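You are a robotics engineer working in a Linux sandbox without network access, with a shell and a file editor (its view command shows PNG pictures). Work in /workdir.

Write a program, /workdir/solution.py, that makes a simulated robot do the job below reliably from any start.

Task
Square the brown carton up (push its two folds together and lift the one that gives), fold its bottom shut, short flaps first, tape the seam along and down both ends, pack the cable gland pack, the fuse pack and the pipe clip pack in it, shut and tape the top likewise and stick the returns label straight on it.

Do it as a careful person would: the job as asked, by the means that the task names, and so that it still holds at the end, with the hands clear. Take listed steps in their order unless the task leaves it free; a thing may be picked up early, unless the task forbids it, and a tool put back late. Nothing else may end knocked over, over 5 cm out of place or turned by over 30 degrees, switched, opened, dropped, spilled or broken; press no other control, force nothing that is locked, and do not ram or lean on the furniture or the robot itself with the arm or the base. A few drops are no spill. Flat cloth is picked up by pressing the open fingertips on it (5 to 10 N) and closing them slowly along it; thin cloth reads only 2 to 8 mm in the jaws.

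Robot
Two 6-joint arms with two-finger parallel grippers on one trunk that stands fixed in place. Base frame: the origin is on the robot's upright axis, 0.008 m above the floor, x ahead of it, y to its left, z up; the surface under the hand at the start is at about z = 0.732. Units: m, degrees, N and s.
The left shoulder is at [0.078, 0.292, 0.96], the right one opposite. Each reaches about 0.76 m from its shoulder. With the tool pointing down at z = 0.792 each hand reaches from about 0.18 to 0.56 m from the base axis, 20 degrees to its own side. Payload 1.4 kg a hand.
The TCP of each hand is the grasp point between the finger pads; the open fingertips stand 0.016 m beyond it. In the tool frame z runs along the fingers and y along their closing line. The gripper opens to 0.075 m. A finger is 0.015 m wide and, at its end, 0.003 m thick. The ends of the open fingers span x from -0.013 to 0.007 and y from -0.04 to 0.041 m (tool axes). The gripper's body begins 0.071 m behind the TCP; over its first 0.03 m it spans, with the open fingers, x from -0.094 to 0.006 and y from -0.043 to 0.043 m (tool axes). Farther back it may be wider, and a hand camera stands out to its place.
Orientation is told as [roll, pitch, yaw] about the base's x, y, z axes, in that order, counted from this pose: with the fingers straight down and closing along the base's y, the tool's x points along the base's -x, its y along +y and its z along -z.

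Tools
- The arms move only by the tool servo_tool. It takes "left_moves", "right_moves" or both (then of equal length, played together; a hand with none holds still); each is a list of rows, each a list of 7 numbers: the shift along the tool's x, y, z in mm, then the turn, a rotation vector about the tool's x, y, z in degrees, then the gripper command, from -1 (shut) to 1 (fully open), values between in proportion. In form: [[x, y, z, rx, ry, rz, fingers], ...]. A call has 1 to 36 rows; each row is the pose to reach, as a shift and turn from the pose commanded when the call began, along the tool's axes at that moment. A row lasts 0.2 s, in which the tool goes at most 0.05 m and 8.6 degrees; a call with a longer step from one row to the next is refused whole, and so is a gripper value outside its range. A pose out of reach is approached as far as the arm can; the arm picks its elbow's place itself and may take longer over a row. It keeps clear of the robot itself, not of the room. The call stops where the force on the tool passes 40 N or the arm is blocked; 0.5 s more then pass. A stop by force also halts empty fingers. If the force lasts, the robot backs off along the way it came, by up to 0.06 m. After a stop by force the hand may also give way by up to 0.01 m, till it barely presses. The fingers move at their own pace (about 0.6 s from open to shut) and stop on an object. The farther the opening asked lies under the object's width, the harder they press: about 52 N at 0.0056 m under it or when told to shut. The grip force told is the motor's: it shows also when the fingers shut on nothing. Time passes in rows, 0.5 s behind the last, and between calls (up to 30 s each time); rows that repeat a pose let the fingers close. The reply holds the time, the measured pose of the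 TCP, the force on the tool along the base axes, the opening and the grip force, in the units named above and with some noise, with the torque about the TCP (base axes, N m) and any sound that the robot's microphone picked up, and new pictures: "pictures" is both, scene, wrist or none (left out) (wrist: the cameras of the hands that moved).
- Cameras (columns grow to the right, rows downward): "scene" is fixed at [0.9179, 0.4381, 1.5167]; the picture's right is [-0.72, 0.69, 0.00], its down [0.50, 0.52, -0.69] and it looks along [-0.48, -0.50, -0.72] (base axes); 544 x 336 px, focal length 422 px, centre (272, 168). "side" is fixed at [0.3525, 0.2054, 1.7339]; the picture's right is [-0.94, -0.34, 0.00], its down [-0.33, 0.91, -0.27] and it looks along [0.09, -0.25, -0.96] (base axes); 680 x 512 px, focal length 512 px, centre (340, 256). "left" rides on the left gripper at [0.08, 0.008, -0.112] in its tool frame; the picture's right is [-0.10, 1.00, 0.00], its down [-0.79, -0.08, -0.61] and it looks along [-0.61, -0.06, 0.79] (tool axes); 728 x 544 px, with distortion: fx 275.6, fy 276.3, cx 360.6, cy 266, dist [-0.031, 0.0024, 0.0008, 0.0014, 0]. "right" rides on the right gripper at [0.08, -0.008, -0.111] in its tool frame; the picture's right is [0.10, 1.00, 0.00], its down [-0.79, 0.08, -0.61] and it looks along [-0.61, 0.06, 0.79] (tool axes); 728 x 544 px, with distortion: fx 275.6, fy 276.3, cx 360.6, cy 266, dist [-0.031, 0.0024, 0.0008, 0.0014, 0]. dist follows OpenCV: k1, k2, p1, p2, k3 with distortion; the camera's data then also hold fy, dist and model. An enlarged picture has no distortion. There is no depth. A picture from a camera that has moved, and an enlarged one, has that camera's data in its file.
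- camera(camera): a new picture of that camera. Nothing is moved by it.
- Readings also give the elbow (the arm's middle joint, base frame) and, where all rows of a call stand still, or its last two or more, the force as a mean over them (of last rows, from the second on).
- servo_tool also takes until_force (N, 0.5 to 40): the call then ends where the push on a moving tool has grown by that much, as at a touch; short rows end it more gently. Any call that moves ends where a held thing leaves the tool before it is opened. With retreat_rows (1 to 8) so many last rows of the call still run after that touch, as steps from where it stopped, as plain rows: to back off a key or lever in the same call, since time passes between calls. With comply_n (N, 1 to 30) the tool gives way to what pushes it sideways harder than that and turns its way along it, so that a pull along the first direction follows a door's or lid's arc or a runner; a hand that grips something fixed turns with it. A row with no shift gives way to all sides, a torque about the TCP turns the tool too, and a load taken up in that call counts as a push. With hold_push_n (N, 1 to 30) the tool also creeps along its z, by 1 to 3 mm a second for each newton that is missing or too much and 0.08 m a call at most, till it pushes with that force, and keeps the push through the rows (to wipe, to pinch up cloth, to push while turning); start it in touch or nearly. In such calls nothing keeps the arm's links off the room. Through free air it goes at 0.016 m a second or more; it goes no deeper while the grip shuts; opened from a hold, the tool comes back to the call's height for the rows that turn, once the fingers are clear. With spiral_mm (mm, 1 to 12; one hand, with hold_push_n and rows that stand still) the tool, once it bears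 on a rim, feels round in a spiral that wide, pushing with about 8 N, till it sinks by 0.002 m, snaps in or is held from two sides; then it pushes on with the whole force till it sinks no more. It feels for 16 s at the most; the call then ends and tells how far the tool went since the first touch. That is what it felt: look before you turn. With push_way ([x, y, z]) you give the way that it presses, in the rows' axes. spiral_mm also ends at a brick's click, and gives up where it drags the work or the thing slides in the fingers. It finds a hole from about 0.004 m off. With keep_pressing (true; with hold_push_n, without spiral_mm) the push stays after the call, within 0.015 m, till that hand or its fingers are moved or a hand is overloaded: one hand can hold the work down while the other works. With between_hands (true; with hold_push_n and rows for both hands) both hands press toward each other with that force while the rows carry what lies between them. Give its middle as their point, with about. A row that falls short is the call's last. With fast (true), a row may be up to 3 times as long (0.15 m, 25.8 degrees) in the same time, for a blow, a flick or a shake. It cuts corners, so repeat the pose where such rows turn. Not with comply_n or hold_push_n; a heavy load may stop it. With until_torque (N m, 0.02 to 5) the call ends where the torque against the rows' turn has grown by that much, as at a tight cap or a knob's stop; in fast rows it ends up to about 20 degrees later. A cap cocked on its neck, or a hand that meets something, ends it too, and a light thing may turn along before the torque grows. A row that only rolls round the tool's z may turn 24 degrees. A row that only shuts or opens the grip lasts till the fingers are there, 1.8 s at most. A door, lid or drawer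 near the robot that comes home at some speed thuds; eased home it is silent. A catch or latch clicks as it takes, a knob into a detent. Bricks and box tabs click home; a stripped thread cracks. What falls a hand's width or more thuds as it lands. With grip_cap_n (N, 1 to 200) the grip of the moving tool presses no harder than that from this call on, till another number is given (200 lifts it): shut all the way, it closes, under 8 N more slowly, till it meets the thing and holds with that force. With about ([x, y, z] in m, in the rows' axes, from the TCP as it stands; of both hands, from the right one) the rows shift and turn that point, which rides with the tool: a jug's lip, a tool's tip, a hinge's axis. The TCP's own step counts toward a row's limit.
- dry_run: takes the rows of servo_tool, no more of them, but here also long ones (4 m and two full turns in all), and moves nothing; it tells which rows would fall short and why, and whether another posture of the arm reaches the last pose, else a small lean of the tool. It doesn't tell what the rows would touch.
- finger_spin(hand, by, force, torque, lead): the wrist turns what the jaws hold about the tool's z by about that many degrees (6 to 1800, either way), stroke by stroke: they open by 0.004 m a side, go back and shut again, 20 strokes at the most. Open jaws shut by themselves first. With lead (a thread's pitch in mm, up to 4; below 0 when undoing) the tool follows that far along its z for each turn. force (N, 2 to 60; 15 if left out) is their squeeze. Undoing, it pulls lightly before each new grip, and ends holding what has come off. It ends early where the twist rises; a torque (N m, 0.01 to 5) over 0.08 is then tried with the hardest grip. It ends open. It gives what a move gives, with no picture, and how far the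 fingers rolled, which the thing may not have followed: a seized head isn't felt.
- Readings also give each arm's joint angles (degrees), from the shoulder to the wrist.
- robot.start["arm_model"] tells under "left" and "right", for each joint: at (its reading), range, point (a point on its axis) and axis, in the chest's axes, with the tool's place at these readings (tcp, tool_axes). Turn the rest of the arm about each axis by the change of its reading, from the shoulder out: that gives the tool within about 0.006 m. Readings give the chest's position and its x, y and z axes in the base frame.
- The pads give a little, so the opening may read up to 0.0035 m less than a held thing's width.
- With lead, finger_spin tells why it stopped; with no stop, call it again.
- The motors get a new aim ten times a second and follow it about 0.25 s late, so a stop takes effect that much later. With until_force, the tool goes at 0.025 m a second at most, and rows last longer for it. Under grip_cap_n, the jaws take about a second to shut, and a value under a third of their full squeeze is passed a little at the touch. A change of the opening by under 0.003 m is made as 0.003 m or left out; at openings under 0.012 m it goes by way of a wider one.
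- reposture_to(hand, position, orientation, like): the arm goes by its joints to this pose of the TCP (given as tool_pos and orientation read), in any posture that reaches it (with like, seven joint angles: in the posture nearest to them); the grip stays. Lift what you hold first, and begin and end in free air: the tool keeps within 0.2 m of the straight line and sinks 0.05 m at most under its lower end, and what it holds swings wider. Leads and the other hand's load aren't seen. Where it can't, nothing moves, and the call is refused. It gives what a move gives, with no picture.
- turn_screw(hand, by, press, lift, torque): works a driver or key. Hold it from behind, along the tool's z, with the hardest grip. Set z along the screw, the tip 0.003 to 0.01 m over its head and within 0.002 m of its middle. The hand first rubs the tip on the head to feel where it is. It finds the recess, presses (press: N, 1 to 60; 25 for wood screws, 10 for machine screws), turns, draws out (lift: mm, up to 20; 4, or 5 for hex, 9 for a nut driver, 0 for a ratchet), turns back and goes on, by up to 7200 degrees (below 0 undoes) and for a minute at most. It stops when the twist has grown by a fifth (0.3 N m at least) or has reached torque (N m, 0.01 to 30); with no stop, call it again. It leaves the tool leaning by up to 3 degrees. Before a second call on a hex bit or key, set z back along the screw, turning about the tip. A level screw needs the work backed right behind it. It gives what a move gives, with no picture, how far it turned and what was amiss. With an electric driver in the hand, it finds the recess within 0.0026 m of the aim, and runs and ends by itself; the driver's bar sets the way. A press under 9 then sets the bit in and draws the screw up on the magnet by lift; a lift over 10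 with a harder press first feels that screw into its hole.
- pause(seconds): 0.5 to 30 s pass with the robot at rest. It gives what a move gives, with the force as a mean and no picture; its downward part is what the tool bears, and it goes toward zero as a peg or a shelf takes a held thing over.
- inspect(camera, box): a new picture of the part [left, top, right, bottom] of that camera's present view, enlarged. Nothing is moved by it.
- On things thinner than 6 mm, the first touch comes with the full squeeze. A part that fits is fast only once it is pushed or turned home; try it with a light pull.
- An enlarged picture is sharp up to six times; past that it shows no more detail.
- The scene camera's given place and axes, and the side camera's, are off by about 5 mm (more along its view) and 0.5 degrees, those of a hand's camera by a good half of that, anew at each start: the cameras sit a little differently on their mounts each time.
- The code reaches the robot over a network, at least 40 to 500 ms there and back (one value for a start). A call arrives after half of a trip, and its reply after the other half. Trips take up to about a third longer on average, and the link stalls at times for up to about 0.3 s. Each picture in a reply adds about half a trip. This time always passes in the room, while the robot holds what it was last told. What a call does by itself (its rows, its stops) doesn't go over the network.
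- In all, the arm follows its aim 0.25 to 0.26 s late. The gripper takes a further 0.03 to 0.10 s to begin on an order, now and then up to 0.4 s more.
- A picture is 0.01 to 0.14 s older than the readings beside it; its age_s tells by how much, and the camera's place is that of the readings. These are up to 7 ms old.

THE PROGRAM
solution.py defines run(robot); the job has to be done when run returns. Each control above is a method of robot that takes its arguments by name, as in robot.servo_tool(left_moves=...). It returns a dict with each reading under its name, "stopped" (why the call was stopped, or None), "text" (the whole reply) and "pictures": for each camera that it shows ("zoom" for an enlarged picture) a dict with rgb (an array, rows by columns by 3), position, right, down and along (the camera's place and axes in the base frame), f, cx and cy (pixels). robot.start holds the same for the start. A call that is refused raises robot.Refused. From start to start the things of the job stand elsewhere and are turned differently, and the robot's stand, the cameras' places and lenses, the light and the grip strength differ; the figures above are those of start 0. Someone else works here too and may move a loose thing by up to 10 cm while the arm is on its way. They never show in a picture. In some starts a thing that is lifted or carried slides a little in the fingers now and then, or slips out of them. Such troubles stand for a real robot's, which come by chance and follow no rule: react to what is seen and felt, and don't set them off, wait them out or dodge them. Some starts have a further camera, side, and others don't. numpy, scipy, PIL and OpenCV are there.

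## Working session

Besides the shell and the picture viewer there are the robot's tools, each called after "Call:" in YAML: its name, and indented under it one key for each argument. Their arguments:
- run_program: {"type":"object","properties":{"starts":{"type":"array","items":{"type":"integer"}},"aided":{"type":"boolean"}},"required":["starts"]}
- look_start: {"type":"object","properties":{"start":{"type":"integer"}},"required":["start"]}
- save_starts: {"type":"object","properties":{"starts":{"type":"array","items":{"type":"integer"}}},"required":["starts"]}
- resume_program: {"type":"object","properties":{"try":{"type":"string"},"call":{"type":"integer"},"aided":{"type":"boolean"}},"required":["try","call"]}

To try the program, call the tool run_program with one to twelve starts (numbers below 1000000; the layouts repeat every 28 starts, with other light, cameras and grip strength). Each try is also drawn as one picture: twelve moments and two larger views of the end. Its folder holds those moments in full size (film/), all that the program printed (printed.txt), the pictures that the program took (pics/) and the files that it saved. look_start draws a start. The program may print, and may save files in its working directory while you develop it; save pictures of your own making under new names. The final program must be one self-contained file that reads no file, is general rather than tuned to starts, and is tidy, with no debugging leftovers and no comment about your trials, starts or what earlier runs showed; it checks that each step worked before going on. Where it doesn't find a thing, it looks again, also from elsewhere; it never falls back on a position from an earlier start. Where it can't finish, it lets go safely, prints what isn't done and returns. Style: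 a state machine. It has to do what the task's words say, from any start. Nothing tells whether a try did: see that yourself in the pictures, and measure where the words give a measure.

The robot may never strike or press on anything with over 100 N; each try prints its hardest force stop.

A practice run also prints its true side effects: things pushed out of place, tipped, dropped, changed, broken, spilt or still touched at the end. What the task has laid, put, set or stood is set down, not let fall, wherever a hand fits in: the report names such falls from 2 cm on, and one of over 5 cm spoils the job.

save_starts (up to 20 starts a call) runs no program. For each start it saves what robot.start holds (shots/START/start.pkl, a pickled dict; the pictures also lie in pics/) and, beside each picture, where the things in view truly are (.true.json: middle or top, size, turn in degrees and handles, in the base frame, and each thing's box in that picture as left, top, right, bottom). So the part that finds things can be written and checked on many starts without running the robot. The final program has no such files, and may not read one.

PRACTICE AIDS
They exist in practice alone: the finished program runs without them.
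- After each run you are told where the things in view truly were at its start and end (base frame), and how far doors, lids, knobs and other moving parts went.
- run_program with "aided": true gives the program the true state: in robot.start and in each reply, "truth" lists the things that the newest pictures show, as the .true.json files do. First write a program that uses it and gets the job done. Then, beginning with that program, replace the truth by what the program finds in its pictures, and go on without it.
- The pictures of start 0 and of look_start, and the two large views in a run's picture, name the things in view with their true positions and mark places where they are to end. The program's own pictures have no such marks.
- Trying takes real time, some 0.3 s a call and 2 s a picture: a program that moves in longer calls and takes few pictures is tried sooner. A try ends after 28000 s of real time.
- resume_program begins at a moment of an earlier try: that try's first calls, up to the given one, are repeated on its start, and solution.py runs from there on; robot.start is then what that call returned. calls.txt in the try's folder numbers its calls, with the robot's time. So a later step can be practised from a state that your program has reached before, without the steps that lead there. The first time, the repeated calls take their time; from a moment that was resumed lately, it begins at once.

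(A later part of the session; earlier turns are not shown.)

```bash
cd /workdir; ./rips 179 | grep 466; awk '($1>=630 && $1<=642) || ($1=="!SOUND" && $2>=612 && $2<=642)' runs/179_start466/log.txt | sed 's/# wall.*@/@/' | cut -c1-150; echo; ./lg 179_468 369 515 | grep -v "^~ [0-9]* carton" | cut -c1-110 | awk 'NR<=48 || NR>95'
```

```text
179_466  s283:..RRR......RRR f301:RRRRRRRRR.......RRR...<snap331> s593:..RRR......RRR f612:RRRRRRRRR.......RR<snap636>R...<snap642>! s685:..RRR......RRR f704:RRRRRRRRR.......RRR...<snap734>
  630 roll r 343,1,840 e -0,1,1 F 1,0,0 g 22 @444,-88,796 y-43 t90 
  631 travel l 465,-12,876 e 3,-1,1 F 0,-1,-0 g 0 @444,-88,796 y-43 t90 
  632 finish_tape l 459,-22,845 e -1,4,-4 F -0,-1,-17 g 0 @445,-88,796 y-43 t90 
  633 roll l 458,-22,845 e -1,4,-4 F -1,-0,-17 g 0 | r 348,-5,839 e -1,-0,1 F 4,-1,-1 g 22 @445,-88,796 y-43 t90 
  634 roll l 458,-21,845 e -2,5,-4 F -2,1,-17 g 0 | r 348,-7,838 e -0,-2,2 F 6,-3,-2 g 22 @445,-88,796 y-43 t90 rip
  635 roll l 458,-21,845 e -2,5,-5 F -2,1,-17 g 0 | r 349,-5,818 e -0,0,-0 F 6,-3,-2 g 22 @445,-88,796 y-43 t90 rip
!SOUND 636 ['rip, snap, rip']
  636 roll l 458,-21,845 e -2,5,-5 F -2,1,-17 g 0 | r 349,-4,801 e 1,1,0 F 6,-3,-2 g 22 @445,-88,796 y-43 t90 rip
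  637 roll l 459,-23,845 e -0,3,-4 F -0,-1,-17 g 0 | r 349,-1,800 e 0,3,-3 F 1,-0,-2 g 22 @445,-88,796 y-43 t90 
  638 roll l 459,-23,845 e -0,3,-4 F -0,-1,-17 g 0 | r 343,-1,803 e 1,-3,-0 F -1,-0,-0 g 22 @445,-88,796 y-43 t90 
  639 withdraw l 462,2,899 e -2,-1,-2 F 0,1,1 g 0 @445,-88,796 y-43 t90 
  640 travel l 305,301,1023 e -2,1,1 F -0,0,-1 g 0 @445,-88,796 y-43 t90 
  641 roll r 330,12,803 e -1,-0,0 F -0,-0,-0 g 22 @445,-88,796 y-43 t90 
!SOUND 642 ['snap']
  642 finish_tape r 249,88,802 e -1,1,-0 F 1,0,-2 g 22 @445,-88,796 y-43 t90 

= 369 stand 703s wall 88 bbf=90 fbf=90 lbf=90 @450,-86,788 y-45 t90
= 369 take_pack 703s wall 88 bbf=90 fbf=90 lbf=90 @450,-86,788 y-45 t90
  374 travel l 225,303,801 e -0,-1,-2 F 0,1,2 g 75
  376 travel l 218,297,792 e -1,-0,-2 F -0,-0,-1 g 75
  377 settle l 217,296,796 e -3,-1,1 F 1,1,3 g 75
  378 settle l 221,297,794 e 2,0,-0 F 1,1,2 g 75
  379 fetch l 218,270,756 e 2,2,2 F -1,-5,-10 g 74
  380 ease l 217,269,757 e 1,2,1 F -1,-3,-5 g 75
  381 grip l 216,266,760 e 0,-2,4 F -0,-0,-1 g 59
  382 release l 217,266,762 e 1,-2,3 F 0,0,1 g 58
  383 grip l 217,266,762 e 1,-2,3 F -0,-0,-1 g 75
  384 release l 220,301,809 e -0,-1,1 F 1,2,5 g 75
~ 387 cable gland pack True 3 share 0.68 ('205,295', 115) ('220,293,756', 114.0)
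  388 travel l 221,305,803 e 1,0,-1 F 0,1,2 g 75
  390 travel l 216,295,793 e -2,-1,-2 F -0,-1,-2 g 75
  391 settle l 217,295,797 e -0,-1,1 F 0,1,1 g 75
  392 fetch l 217,269,757 e 2,2,2 F -1,-5,-11 g 75
  393 ease l 216,269,758 e 1,2,1 F -1,-3,-6 g 75
  394 grip l 215,265,760 e 1,-2,3 F -0,-1,-2 g 60
  395 release l 216,265,762 e 1,-2,3 F -0,-0,-1 g 58
  396 grip l 215,265,762 e 1,-2,3 F -0,-0,-1 g 75
  397 release l 218,301,808 e -0,0,1 F 0,2,3 g 75
~ 400 cable gland pack True 3 share 0.67 ('204,294', 116) ('218,292,756', 115.0)
!SETBACK 400 the left arm has no room ['take_pack:2569', 'fetch:1953', 'plan_packing:1749', 'rate_holds:1490',
take_pack: the left arm has no room
  401 come_away l 218,301,808 e -0,0,1 F 0,2,3 g 75 | r 300,-343,1022 e -4,0,-0 F -0,-0,-0 g 0
  402 travel l 306,300,1023 e -2,0,1 F -0,0,3 g 0
  403 travel r 304,-301,1022 e -4,-1,-0 F 0,-0,-0 g 0
= 403 take_pack 737s wall 88 bbf=90 rbf=90 @450,-86,788 y-45 t90
  408 travel l 231,285,806 e 0,1,-1 F 1,-1,1 g 75
  410 travel l 222,289,797 e -1,2,-2 F 1,-0,1 g 75
  411 settle l 222,288,799 e -1,1,1 F 2,-2,4 g 75
  412 fetch l 202,294,756 e 1,-1,2 F -2,2,-4 g 75
  413 settle l 202,295,755 e 1,-1,1 F -3,3,-7 g 75
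  414 grip l 200,296,756 e -1,1,2 F -3,2,-7 g 60
  415 release l 200,296,756 e -1,1,1 F -3,2,-6 g 60
  416 grip l 200,296,756 e -1,1,1 F -2,2,-5 g 75
  417 release l 227,285,808 e 0,0,1 F 1,-1,2 g 75
~ 420 cable gland pack True 3 share 0.67 ('203,298', 114) ('218,294,756', 114.0)
  421 travel l 229,287,808 e 0,-0,1 F 1,-0,1 g 75
  423 travel l 224,289,798 e 1,-0,-1 F -1,1,-3 g 75
  424 fetch l 202,298,756 e 0,-1,1 F -2,2,-5 g 75
  425 grip l 199,300,757 e -2,2,2 F -2,2,-5 g 60
  426 release l 199,300,757 e -2,2,1 F -1,1,-3 g 60
  427 grip l 200,300,757 e -1,2,1 F -2,1,-4 g 75
  428 release l 227,289,810 e -0,1,1 F 1,-1,3 g 75
~ 431 cable gland pack True 3 share 0.70 ('203,300', 113) ('218,295,756', 113.0)
  432 travel l 230,288,809 e 2,0,2 F 1,-0,1 g 75
  493 travel l 306,298,1023 e -2,-2,1 F -0,0,3 g 0
  494 travel r 304,-300,1022 e -4,-0,-0 F 0,-0,-0 g 0
= 494 take_pack 833s wall 88 bbf=90 rbf=90 @450,-86,788 y-45 t90
  499 travel l 220,317,801 e -0,-1,-2 F 0,0,1 g 75
  501 travel l 212,300,789 e -0,-0,-1 F -0,-1,-2 g 75
!SHORT 502 left  row 5 (row 5: the arm would meet the robot's body; short by 0.007 m and 0.0 degrees)
!SETBACK 503 an arm has fallen short ['take_pack:2569', 'fetch:1961', 'go:452', 'move:399', 'play:2871', 'play
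take_pack: an arm has fallen short
  504 come_away l 206,278,757 e 0,0,1 F -0,-0,-1 g 75 | r 304,-300,1022 e -4,-0,-0 F 0,-0,-0 g 0
  505 travel r 304,-300,1022 e -4,-0,-0 F 0,-0,-0 g 0
  506 retrace l 206,278,757 e 0,0,1 F -0,-0,-1 g 75
  507 retrace l 212,300,792 e -1,-0,2 F 1,1,3 g 75
  508 travel l 305,300,1022 e -2,0,0 F -0,0,3 g 0
= 508 take_pack 846s wall 88 bbf=90 rbf=90 @450,-86,788 y-45 t90
  513 travel l 219,317,802 e -1,-1,-1 F 0,-1,-2 g 75
  515 travel l 212,302,791 e -2,0,-1 F -1,-2,-4 g 75
```

```bash
cd /workdir && ls && wc -l core.py plan.py see.py room.py step?.py job?.py dev.py
```

```text
__pycache__
bad0.pkl
bad1.pkl
cal.pkl
cal2.py
cal3.py
chk.py
core.py
da
dev.py
dry.py
drystub.py
e.py
ends.py
g.py
g1.py
g2.py
g3.py
holds.pkl
holds2.pkl
job0.py
job1.py
job2.py
job3.py
job4.py
job5.py
job9.py
last
last.sh
lay.pkl
lay.py
lay2.py
lay_old.pkl
ld.py
lg
log.pkl
log.txt
lt
map1.py
map2.py
maps.py
meas.pkl
mk.py
mont.py
mt.py
old
p1.py
pics
pk.py
plan.py
q.py
rg
rips
rl.py
room.py
rooms.pkl
runs
see.py
shots
show.sh
slips.py
sm
solution.py
st.py
start0
step1.py
step2.py
step3.py
step4.py
step5.py
sub.py
t.py
t1.py
t2.py
t2b.py
t2c.py
t3.py
t4.py
t5.py
t6.py
t7.py
t8.py
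tn.py
tn2.py
top.py
tr.py
tz.py
v
viz.py
wm.py
works.pkl
x1.py
x2.py
x2a.py
x3.py
x4.py
x5.py
   490 core.py
   150 plan.py
   260 see.py
   353 room.py
   252 step1.py
   104 step2.py
    97 step3.py
    46 step4.py
    32 step5.py
   316 job0.py
   203 job1.py
    93 job2.py
   138 job3.py
    82 job4.py
    76 job5.py
   116 job9.py
   115 dev.py
  2923 total
```

```bash
cd /workdir && cat job0.py
```

```text
# ---------------------------------------------------------------- the job

LENS, AXIS, GAZE = np.array([0.08, 0, -0.112]), unit([-0.61, 0, 0.79]), unit([-0.36, 0, 0.93])
REST = np.array([0, -8, 98, 76, 90, 0.0])


class Looking:
    """Finding things, and the first two states of the job."""

    def __init__(self, robot):
        self.body = Body(robot)
        self.left, self.right = self.body.arms
        self.eyes = Eyes(self.body)
        self.room, self.done, self.setbacks, self.torn = Room(), set(), Counter(), False
        self.carton = self.work = self.home = self.park = None

    def lookouts(self, arm, point, distances, obstacles, steep=0.55, most=400):
        """Poses from which an arm's camera looks down at a point."""
        R = ATTITUDES[(ATTITUDES @ GAZE)[:, 2] < -steep]
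        poses = np.concatenate([at(point, R, LENS + d * GAZE) for d in distances])
        poses = poses[ik(arm.sign, poses[:, 0])[0][:, 1] > -20]
        far = np.abs(ik(arm.sign, poses[:, 0])[0] - arm.q).mean(1)
        other = self.body.other(arm)
        return Options(arm, poses, [obstacles + [Balls(other.balls(other.q))]], arm.gap, far / most * 10, most, touch=False)

    def rest(self, arm, obstacles, swing=0):
        self.body.travel(arm, fk(arm.sign, REST + [swing, 0, 0, 0, 0, 0])[0], obstacles, 0)

    def withdraw(self, arm):
        """An arm stops pressing, draws back and goes to rest."""
        self.body.go(arm, [arm.goal, way_out(arm)], speed=0.06)
        self.rest(arm, self.obstacles())

    def survey(self):
        """Finds the flat carton and the leaflet roughly."""
        room, eyes = self.room, self.eyes
        air = [Block(pose((0.5, 0, room.z)), (2, 3, 0.24))]
        for swing in (10, -25):
            for arm in self.body.arms[::-1]:
                self.rest(arm, air, swing)
            views = {camera: eyes.view(camera) for camera in eyes.tones}
            for view in views.values():
                view.balance()
            found = [thing.candidates(list(views.values()), room.z, thing.region) for thing in (room.flat, room.leaflet)]
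            if all(some and some[0][0] > 0.2 for some in found):
                room.flat.T, room.leaflet.T = (place(some[0][1], room.z) for some in found)
                eyes.tones = {camera: view.balance(app(room.flat.T, cuboid((0.3, 0.18, 0)))) for camera, view in views.items()}
                return self.measure
        raise Setback('the carton is not to be seen')

    def measure(self):
        """Calibrates arms and cameras on the flat carton and finds everything else in the same pictures."""
        room, body, eyes = self.room, self.body, self.eyes
        middle = room.flat.T[:3, 3]
        air = [Block(pose((0.5, 0, room.z)), (2, 3, 0.19)),
               Block(room.leaflet.T @ SLANT, (0.48, 0.14, 0.36), (0, 0.04, 0.17))]
        shots = [Shot(camera, pose(), eyes.view(camera)) for camera in eyes.fixed]
        for arm in body.arms:
            options = self.lookouts(arm, middle, (0.28, 0.34, 0.41), air, most=4000)
            poses = options.poses[options.cost < options.cost.min() + 0.9, 0]
            q, chosen = ik(arm.sign, poses)[0], [0]
            while len(chosen) < 9:
                chosen.append(cdist(q / q.std(0), q[chosen] / q.std(0)).min(1).argmax())
            while chosen:
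                with suppress(Setback):
                    body.travel(arm, poses[chosen.pop(np.abs(q[chosen] - arm.q).max(1).argmin())], air, 0)
                    shots.append(Shot(arm.name, arm.told, eyes.view(arm.name)))
            for swing in (15, -20):
                self.rest(arm, air, swing)
                shots.append(Shot(arm.name, arm.told, eyes.view(arm.name)))
        errors, mounts, x = calibrate(shots, room.flat.pieces, [*middle[:2], heading(room.flat.T[:, 0]), room.z])
        for arm in body.arms:
            arm.calibrate(*errors[arm.name])
        eyes.mounts = mounts
        views, room.z = [shot.view for shot in shots], x[3]

        def slots(T):
            points = np.array([[(x, y, 0.012) for x in np.linspace(-0.039, -0.031, 9)] for y in (-0.11, -0.08, 0.08, 0.11)])
            readings = [view.read('light', app(T, points)) for view in views]
            return np.mean(np.concatenate([np.ptp(light, axis=1)[seen.all(1)] for light, seen in readings]))

        room.flat.T = max((place(x + [0, 0, turn, 0], room.z) for turn in (0, 180)), key=slots)
        room.find_edge(views)
        room.leaflet.find(views, room.z, 0.2)
        for thing in [room.gun, room.label] + room.packs:
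            if not thing.find(views, room.z, 0.4):
                self.seek(thing, air)
        return self.arrange

    def seek(self, thing, obstacles):
        """Looks from ever new places: where a thing was last, then all over its part of the table."""
        arm, views = self.right if thing is self.room.gun else self.left, []
        points = [] if thing.T is None else [app(thing.T, thing.middle)] * 2
        points += [app(self.room.edge, (x, arm.sign * y, 0)) for x, y in ((0.22, 0.35), (0.15, 0.4), (0.35, 0.3), (0.25, 0.55), (0.2, 0.1))]
        for point in points:
            with suppress(Setback):
                options = self.lookouts(arm, point, (0.3, 0.38, 0.47), obstacles, 0.7)
                lenses = options.poses[:, 0, :3] @ [*LENS, 1]
                known = sum(3 * np.exp(-np.linalg.norm(lenses - view.T[:3, 3], axis=1) / 0.1) for view in views)
                self.body.travel(arm, options.poses[(options.cost + known).argmin(), 0], obstacles, 0)
                views += self.unscreened([self.eyes.view(arm.name)], point)
                if thing.find(views if thing.fallen else views[-3:], self.room.z):
                    return
        raise Setback('the %s is not to be seen' % thing.name)

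    def glances(self, point, radius):
        """Views of a place from the fixed cameras and from the hands that face it and press on nothing."""
        views = self.eyes.close_ups(point, radius)
        for arm in self.body.arms:
            if unit(point - app(arm.T, LENS)) @ arm.T[:3, :3] @ AXIS > cos(55) and not arm.force.any():
                views.append(self.eyes.view(arm.name))
        return views

    def unscreened(self, views, point):
        """Hides the carton in those views in which it stands before a point."""
        for view in views:
            if self.carton and apart(view.T, self.carton.B)[0] < apart(view.T, pose(point))[0]:
                view.hidden |= view.mask(self.carton.pieces())
        return views

    def sight(self, thing):
        """Looks where a thing is now. Returns whether it is where it was before."""
        was, middle = thing.T, app(thing.T, thing.middle)
        if not thing.find(self.unscreened(self.glances(middle, 0.13 + thing.size.max() / 2), middle), self.room.z):
            self.seek(thing, self.obstacles())
        distance, angle = apart(was, thing.T)
        return distance < 0.015 and angle < 10

    def aim_at(self, arm, thing):
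        """Where a thing is for the hand that is about to take it, which its own camera tells best. None if it has been moved."""
        if thing.fallen:
            return thing.T
        share, T = thing.refine([self.eyes.view(arm.name)], thing.T[2, 3], spot_of(thing.T), 0.01)
        if share > 0.65 and np.less(apart(T, thing.T), [0.018, 10]).all():
            return T
        return thing.T if self.sight(thing) else None

    def obstacles(self, *without):
        return self.room.around(*without) + (self.carton.blocks() if self.carton else [self.room.flat.block()])

    def glimpse(self, loose=()):
        """Looks at the carton from where the cameras are. Returns whether it was made out."""
        views, best = self.glances(self.carton.B[:3, 3], 0.27), 0
        for carton in [self.carton] + [self.carton.at(B) for B in self.carton.others]:
            share = carton.find(views, loose)
            score = share and share + carton.agreement(views)
            if score > best + 0.04:
                best, self.carton = score, carton
        if best:
            self.carton.others, self.carton.sprung = [], False
        return best > 0

    def locate(self, loose=()):
        """Finds where the opened carton is, how square, and how its loose flaps stand."""
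        for arm in [None] + [arm for arm in self.body.arms if not arm.force.any() and not arm.weight]:
            if arm:
                self.look_at(arm, self.carton.B[:3, 3], (0.3, 0.36, 0.43))
            if self.glimpse(loose):
                return self.carton.B
        raise Setback('the carton is not as it should be')

    def fetch(self, arm, thing, planner):
        """Lifts a thing as the planner says, and returns where that has it go. If it slides in the fingers it is taken anew,
        and once also if it cannot be seen there."""
        body, load, unseen = self.body, thing.load, 0
        for _ in range(7):
            taken, held, spot = planner()
            body.travel(arm, backed(thing.T @ taken), self.obstacles(), load.gap)
            seen = self.aim_at(arm, thing)
            if seen is None:
                continue
            T = seen @ taken
            body.travel(arm, backed(T, 0.05), self.obstacles(), load.gap)
            body.settle(arm)
            body.go(arm, T, speed=0.06)
            if np.linalg.norm(arm.error()) < 0.012:
                if not self.ease(arm):
                    body.settle(arm, tries=1)
                if abs(body.grip(arm, 0, load.force) - load.width) < 0.005 + 0.006 * thing.fallen:
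                    thing.held = held
                    body.go(thing.burden(arm, held), shifted(T, 0.018 * Z), speed=0.08)
                    slid = self.feel(arm, thing)
                    unseen += slid is None
                    if unseen > 1 if slid is None else slid < load.slack:
                        return spot
                    if thing.held is not None:
                        body.go(arm, shifted(arm.goal, (thing.T - arm.T @ inv(thing.held))[2, 3] * Z), speed=0.05)
            self.release(arm, thing)
            self.sight(thing)
        raise Setback('the %s cannot be taken' % thing.name)

    def put(self, arm, thing, spot):
        """Carries what an arm holds to a spot, sets it down and lets go of it."""
        body = self.body
        body.travel(arm, shifted(spot @ thing.held, 0.025 * Z), self.obstacles())
        self.check_hold(arm, thing)
        body.go(arm, shifted(spot @ thing.held, 0.012 * Z), speed=0.1)
        body.settle(arm)
        body.go(arm, shifted(spot @ thing.held, -0.001 * Z), speed=0.04)
        self.release(arm, thing)
        thing.T = spot
        self.sight(thing)

    def bring(self, ways):
        """Takes the arms to their waypoints through free air, the left one first."""
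        obstacles = self.obstacles()
        if self.left in ways and self.left.clearance(ik(1, ways[self.left].T)[0], [Balls(self.right.balls(self.right.q))]) < 0.05:
            self.rest(self.right, obstacles, 10)
        for arm, way in ways.items():
            self.body.travel(arm, way.T, obstacles, way.gap)

    def slide(self, arms, thing, path, points, around, force=6):
        """Fingertips press on top of a thing, at points of it, and lead it along a path, if it is still where that begins."""
        body = self.body
        plans = dict(zip(arms, plan_slide(arms, path, points, around)))
        above = {arm: Way(shifted(plan.poses[0], 0.03 * Z), gap=0) for arm, plan in plans.items()}
        self.bring(above)
        if self.aim_at(arms[0], thing) is None:
            return
        self.bring(above)
        body.move(**{arm.name: [plan.poses[0], Way(plan.poses[0], -force * Z)] for arm, plan in plans.items()}, speed=0.05)
        body.move(**{arm.name: [Way(T, force * (0.75 * unit(T[:3, 3] - S[:3, 3]) - Z)) for S, T in zip(plan.poses, plan.poses[1:])]
                     for arm, plan in plans.items()}, speed=0.06)
        ends = {arm.name: shifted(arm.goal, arm.error()) for arm in arms}
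        body.move(**{name: [Way(T, -4 * Z), T, shifted(T, 0.04 * Z)] for name, T in ends.items()}, speed=0.1)
        thing.T = path[-1]

    def draw(self, arms, thing, points, force):
        path, arm = plan_draw(arms, self.room, thing, points, self.obstacles(thing))
        self.slide([arm], thing, path, [points], self.obstacles(thing), force)
        self.rest(arm, self.obstacles())

    def put_aside(self, pack, claimed):
        """Moves a pack to within easy reach of the left hand and off the claimed points. One that lies too far for
        that hand is first handed over by the right one, or drawn nearer."""
        left, right = self.body.arms

        def plan(arm, claim=()):
            return plan_aside(arm, left, self.room, pack, self.work, list(claim), self.obstacles(pack))

        def can_carry(arm):
            with suppress(Setback):
                return in_reach(arm, pack, pack_holds(pack), self.obstacles(pack)) and plan(arm)

        for _ in range(4):
            if can_carry(left):
                break
            self.rest(left, self.obstacles())
            if can_carry(right):
                self.put(right, pack, self.fetch(right, pack, lambda: plan(right)))
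                self.rest(right, self.obstacles())
            else:
                self.draw([left, right], pack, pack.size * [(0, 0, 1), (0.3, 0, 1), (-0.3, 0, 1)], 6)
                self.look_at(left, pack.T[:3, 3], (0.25, 0.33))
                self.sight(pack)
        self.put(left, pack, self.fetch(left, pack, lambda: plan(left, [Balls(np.insert(claimed, 3, 0.01, 1))])))

    def feel(self, arm, thing):
        """Looks how a thing lies in the hand, if it is still there. Returns how far it has slid, or None if that does not show."""
        was, thing.held = thing.held, None
        arm.carry()
        if not arm.gap > 0.01 > arm.order:
            if app(arm.T, TIP)[2] > self.room.z + 0.05:
                thing.T, thing.fallen = place(spot_of(arm.T @ inv(was)), self.room.z), True
            return np.inf
        seen = thing.find_hold(self.eyes.view(arm.name), arm.T, was)
        thing.held = was if seen is None else seen
        thing.burden(arm, thing.held)
        return None if seen is None else apart(was, seen)[0]

    def prod(self, arm, plan, moved=bool):
        """A fingertip makes one stroke, unless its aim is found to have moved on the way there."""
        self.rest(self.body.other(arm), self.obstacles(), -20)
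        self.body.travel(arm, plan.poses[0], self.obstacles(), 0)
        if not moved():
            self.body.settle(arm)
            self.body.go(arm, [*plan.poses[1:], plan.poses[0]], speed=0.04)
            self.rest(arm, self.obstacles())

    def ease(self, arm):
        """An arm that has come down on something sooner than expected stops leaning on it. Returns whether it had."""
        leans = arm.push()[2] < -7 and arm.error()[2] > 0.0015
        if leans:
            self.body.go(arm, shifted(arm.goal, arm.error()[2] * Z), speed=0.06)
        return leans

    def release(self, arm, thing):
        arm.carry()
        thing.held = None
        self.body.go(arm, shifted(arm.goal, max(0, arm.error()[2] - 0.001) * Z))
        self.body.grip(arm, thing.load.gap)
        self.body.clear(arm)
        back = backed(arm.goal)
        self.body.go(arm, [back, shifted(back, max(0, self.room.z + thing.size[2] + 0.02 - app(back, TIP)[2]) * Z)], speed=0.1)
        self.body.clear(arm)

    def moved(self):
        """Whether the carton is seen to have been moved since the last look."""
        was = self.carton.B
        return self.glimpse() and apart(was, self.carton.B)[0] > 0.007

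    def look_at(self, arm, point, distances, steep=0.55):
        obstacles = self.obstacles()
        self.body.travel(arm, self.lookouts(arm, point, distances, obstacles, steep).best().poses[0], obstacles)

    def stand_by(self, arm, blocks):
        """An arm goes to rest as near to the work as it can without being in the way of these blocks."""
        swing = next((swing for swing in (10, 0, -10, -20, -30) if arm.clearance(REST + [swing, 0, 0, 0, 0, 0], blocks, 0) > 0.06), -40)
        self.rest(arm, self.obstacles(), swing)

    def check_hold(self, arm, thing):
        self.feel(arm, thing)
        if thing.held is None:
            raise Setback('the %s has slipped from the hand' % thing.name)
```

```bash
cd /workdir && ./lg 179_468 360 520 | cut -c1-220 | head -150
```

```text
  360 grip l 419,-98,904 e -1,0,8 F 1,0,-3 g 3
  361 lift_by_flap l 502,-37,902 e -1,-2,-1 F 0,0,-0 g 3
  362 lift_by_flap l 503,-38,889 e 3,0,6 F 0,-1,-1 g 3
  363 lift_by_flap l 502,-38,889 e 2,1,5 F 0,-0,-1 g 12
  364 grip l 502,-38,887 e 2,1,3 F -0,-0,-0 g 50
  365 lift_by_flap l 476,-11,941 e -2,-0,-3 F -1,1,2 g 50
~ 369 carton 0.8540372670807453 4 tape 0.29 441,-87,790 y-45.3 c93 0,0,0,0
~ 369 carton 0.8540372670807453 4 tape 0.29 441,-87,790 y-45.3 c93 0,0,0,0
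~ 369 carton 0.0 4 tape 0.00 493,-40,817 y-55.8 c91 0,0,0,0
= 369 stand 703s wall 88 bbf=90 fbf=90 lbf=90 @450,-86,788 y-45 t90
= 369 take_pack 703s wall 88 bbf=90 fbf=90 lbf=90 @450,-86,788 y-45 t90
~ 373 carton 0.8598130841121495 4 tape 0.29 441,-87,790 y-45.3 c93 0,0,0,0
  374 travel l 225,303,801 e -0,-1,-2 F 0,1,2 g 75
  376 travel l 218,297,792 e -1,-0,-2 F -0,-0,-1 g 75
  377 settle l 217,296,796 e -3,-1,1 F 1,1,3 g 75
  378 settle l 221,297,794 e 2,0,-0 F 1,1,2 g 75
  379 fetch l 218,270,756 e 2,2,2 F -1,-5,-10 g 74
  380 ease l 217,269,757 e 1,2,1 F -1,-3,-5 g 75
  381 grip l 216,266,760 e 0,-2,4 F -0,-0,-1 g 59
  382 release l 217,266,762 e 1,-2,3 F 0,0,1 g 58
  383 grip l 217,266,762 e 1,-2,3 F -0,-0,-1 g 75
  384 release l 220,301,809 e -0,-1,1 F 1,2,5 g 75
~ 387 cable gland pack True 3 share 0.68 ('205,295', 115) ('220,293,756', 114.0)
  388 travel l 221,305,803 e 1,0,-1 F 0,1,2 g 75
  390 travel l 216,295,793 e -2,-1,-2 F -0,-1,-2 g 75
  391 settle l 217,295,797 e -0,-1,1 F 0,1,1 g 75
  392 fetch l 217,269,757 e 2,2,2 F -1,-5,-11 g 75
  393 ease l 216,269,758 e 1,2,1 F -1,-3,-6 g 75
  394 grip l 215,265,760 e 1,-2,3 F -0,-1,-2 g 60
  395 release l 216,265,762 e 1,-2,3 F -0,-0,-1 g 58
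  396 grip l 215,265,762 e 1,-2,3 F -0,-0,-1 g 75
  397 release l 218,301,808 e -0,0,1 F 0,2,3 g 75
~ 400 cable gland pack True 3 share 0.67 ('204,294', 116) ('218,292,756', 115.0)
!SETBACK 400 the left arm has no room ['take_pack:2569', 'fetch:1953', 'plan_packing:1749', 'rate_holds:1490', '__init__:532']
take_pack: the left arm has no room
  401 come_away l 218,301,808 e -0,0,1 F 0,2,3 g 75 | r 300,-343,1022 e -4,0,-0 F -0,-0,-0 g 0
  402 travel l 306,300,1023 e -2,0,1 F -0,0,3 g 0
  403 travel r 304,-301,1022 e -4,-1,-0 F 0,-0,-0 g 0
= 403 take_pack 737s wall 88 bbf=90 rbf=90 @450,-86,788 y-45 t90
~ 407 carton 0.8365384615384616 4 tape 0.35 440,-86,790 y-45.6 c92 0,0,0,0
  408 travel l 231,285,806 e 0,1,-1 F 1,-1,1 g 75
  410 travel l 222,289,797 e -1,2,-2 F 1,-0,1 g 75
  411 settle l 222,288,799 e -1,1,1 F 2,-2,4 g 75
  412 fetch l 202,294,756 e 1,-1,2 F -2,2,-4 g 75
  413 settle l 202,295,755 e 1,-1,1 F -3,3,-7 g 75
  414 grip l 200,296,756 e -1,1,2 F -3,2,-7 g 60
  415 release l 200,296,756 e -1,1,1 F -3,2,-6 g 60
  416 grip l 200,296,756 e -1,1,1 F -2,2,-5 g 75
  417 release l 227,285,808 e 0,0,1 F 1,-1,2 g 75
~ 420 cable gland pack True 3 share 0.67 ('203,298', 114) ('218,294,756', 114.0)
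  421 travel l 229,287,808 e 0,-0,1 F 1,-0,1 g 75
  423 travel l 224,289,798 e 1,-0,-1 F -1,1,-3 g 75
  424 fetch l 202,298,756 e 0,-1,1 F -2,2,-5 g 75
  425 grip l 199,300,757 e -2,2,2 F -2,2,-5 g 60
  426 release l 199,300,757 e -2,2,1 F -1,1,-3 g 60
  427 grip l 200,300,757 e -1,2,1 F -2,1,-4 g 75
  428 release l 227,289,810 e -0,1,1 F 1,-1,3 g 75
~ 431 cable gland pack True 3 share 0.70 ('203,300', 113) ('218,295,756', 113.0)
  432 travel l 230,288,809 e 2,0,2 F 1,-0,1 g 75
  434 travel l 222,291,798 e -0,1,-1 F -1,1,-2 g 75
  435 fetch l 202,298,756 e 1,-1,2 F -2,3,-6 g 75
  436 settle l 202,298,756 e 1,-1,2 F -3,4,-8 g 75
  437 grip l 199,302,756 e -1,3,1 F -2,2,-6 g 61
  438 release l 199,302,756 e -1,3,1 F -2,2,-6 g 61
  439 grip l 199,302,756 e -2,3,2 F -2,2,-6 g 74
  440 release l 227,290,808 e 0,2,0 F 1,-2,3 g 75
~ 443 cable gland pack True 3 share 0.67 ('203,302', 112) ('218,298,756', 112.0)
  444 travel l 229,292,808 e 0,2,0 F 1,-1,3 g 75
  446 travel l 223,293,798 e 1,1,-1 F -1,1,-3 g 75
  447 fetch l 201,302,756 e 1,-1,1 F -3,3,-7 g 74
  448 grip l 198,305,758 e -2,3,3 F -2,2,-5 g 60
  449 release l 199,305,759 e -2,3,3 F -2,2,-5 g 59
  450 grip l 200,305,758 e -1,3,2 F -1,1,-3 g 75
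  451 release l 227,292,810 e 1,1,0 F 1,-1,3 g 75
~ 454 cable gland pack True 3 share 0.67 ('202,304', 111) ('217,299,756', 111.0)
  455 travel l 230,291,809 e 2,-0,1 F 0,0,-0 g 75
  457 travel l 221,295,797 e -0,1,-1 F -0,0,-1 g 75
  458 fetch l 201,303,756 e 1,-0,2 F -2,2,-5 g 75
  459 settle l 201,303,756 e 1,-1,2 F -2,3,-7 g 75
  460 grip l 199,306,756 e -1,3,2 F -2,2,-6 g 60
  461 release l 199,306,756 e -0,3,1 F -2,2,-5 g 60
  462 grip l 198,306,756 e -2,2,1 F -2,2,-5 g 75
  463 release l 225,293,808 e -0,2,-0 F 1,-2,3 g 75
~ 466 cable gland pack True 3 share 0.67 ('203,306', 111) ('218,302,756', 111.0)
  467 travel l 228,294,807 e -0,0,-0 F 1,-0,1 g 75
  469 travel l 221,296,797 e -1,0,-2 F -1,1,-2 g 75
  470 settle l 222,295,799 e -0,-1,0 F -1,1,-1 g 75
  471 fetch l 202,305,757 e 1,-1,2 F -2,2,-5 g 75
  472 settle l 202,305,756 e 1,-1,2 F -2,3,-7 g 75
  473 grip l 200,308,756 e -1,2,2 F -2,3,-7 g 60
  474 release l 200,308,757 e -1,2,1 F -2,2,-5 g 60
  475 grip l 199,308,757 e -2,2,1 F -2,2,-5 g 75
  476 release l 226,295,807 e -0,1,-1 F 2,-2,4 g 75
~ 479 cable gland pack True 3 share 0.69 ('203,309', 110) ('218,304,756', 110.0)
  480 travel l 229,297,807 e 0,1,-0 F 1,-1,2 g 75
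  482 travel l 223,299,797 e 0,1,-2 F -1,0,-1 g 75
  483 settle l 221,298,799 e -1,0,-0 F 0,-1,1 g 75
  484 fetch l 202,308,756 e 0,-0,2 F -2,2,-5 g 75
  485 grip l 200,310,757 e -1,2,2 F -2,2,-5 g 60
  486 release l 201,310,759 e -0,2,2 F -2,1,-4 g 59
  487 grip l 201,310,758 e -1,2,2 F -1,1,-3 g 75
  488 release l 226,296,811 e -0,0,1 F 1,-1,2 g 75
~ 491 cable gland pack True 3 share 0.69 ('204,310', 109) ('219,306,756', 109.0)
!SETBACK 491 the cable gland pack cannot be taken ['take_pack:2568', 'put_aside:2042', 'fetch:1976']
take_pack: the cable gland pack cannot be taken
  492 come_away l 226,296,810 e -0,0,1 F 1,-1,2 g 75 | r 304,-300,1022 e -4,-0,-0 F 0,-0,-0 g 0
  493 travel l 306,298,1023 e -2,-2,1 F -0,0,3 g 0
  494 travel r 304,-300,1022 e -4,-0,-0 F 0,-0,-0 g 0
= 494 take_pack 833s wall 88 bbf=90 rbf=90 @450,-86,788 y-45 t90
~ 498 carton 0.8899456521739131 4 tape 0.35 441,-86,790 y-45.2 c92 0,0,0,0
  499 travel l 220,317,801 e -0,-1,-2 F 0,0,1 g 75
  501 travel l 212,300,789 e -0,-0,-1 F -0,-1,-2 g 75
!SHORT 502 left  row 5 (row 5: the arm would meet the robot's body; short by 0.007 m and 0.0 degrees)
!SETBACK 503 an arm has fallen short ['take_pack:2569', 'fetch:1961', 'go:452', 'move:399', 'play:2871', 'play:441']
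take_pack: an arm has fallen short
  504 come_away l 206,278,757 e 0,0,1 F -0,-0,-1 g 75 | r 304,-300,1022 e -4,-0,-0 F 0,-0,-0 g 0
  505 travel r 304,-300,1022 e -4,-0,-0 F 0,-0,-0 g 0
  506 retrace l 206,278,757 e 0,0,1 F -0,-0,-1 g 75
  507 retrace l 212,300,792 e -1,-0,2 F 1,1,3 g 75
  508 travel l 305,300,1022 e -2,0,0 F -0,0,3 g 0
= 508 take_pack 846s wall 88 bbf=90 rbf=90 @450,-86,788 y-45 t90
~ 512 carton 0.8682385575589459 4 tape 0.34 440,-86,790 y-45.6 c92 0,0,0,0
  513 travel l 219,317,802 e -1,-1,-1 F 0,-1,-2 g 75
  515 travel l 212,302,791 e -2,0,-1 F -1,-2,-4 g 75
  516 settle l 213,302,792 e -1,-1,0 F 0,-1,-0 g 75
  517 fetch l 209,277,756 e 2,4,5 F -2,-7,-16 g 74
  518 ease l 206,274,758 e -1,1,2 F -0,-1,-2 g 75
  519 grip l 207,272,760 e -0,-1,4 F -1,-1,-4 g 59
  520 release l 207,273,762 e 0,-1,3 F -1,-1,-2 g 58
```

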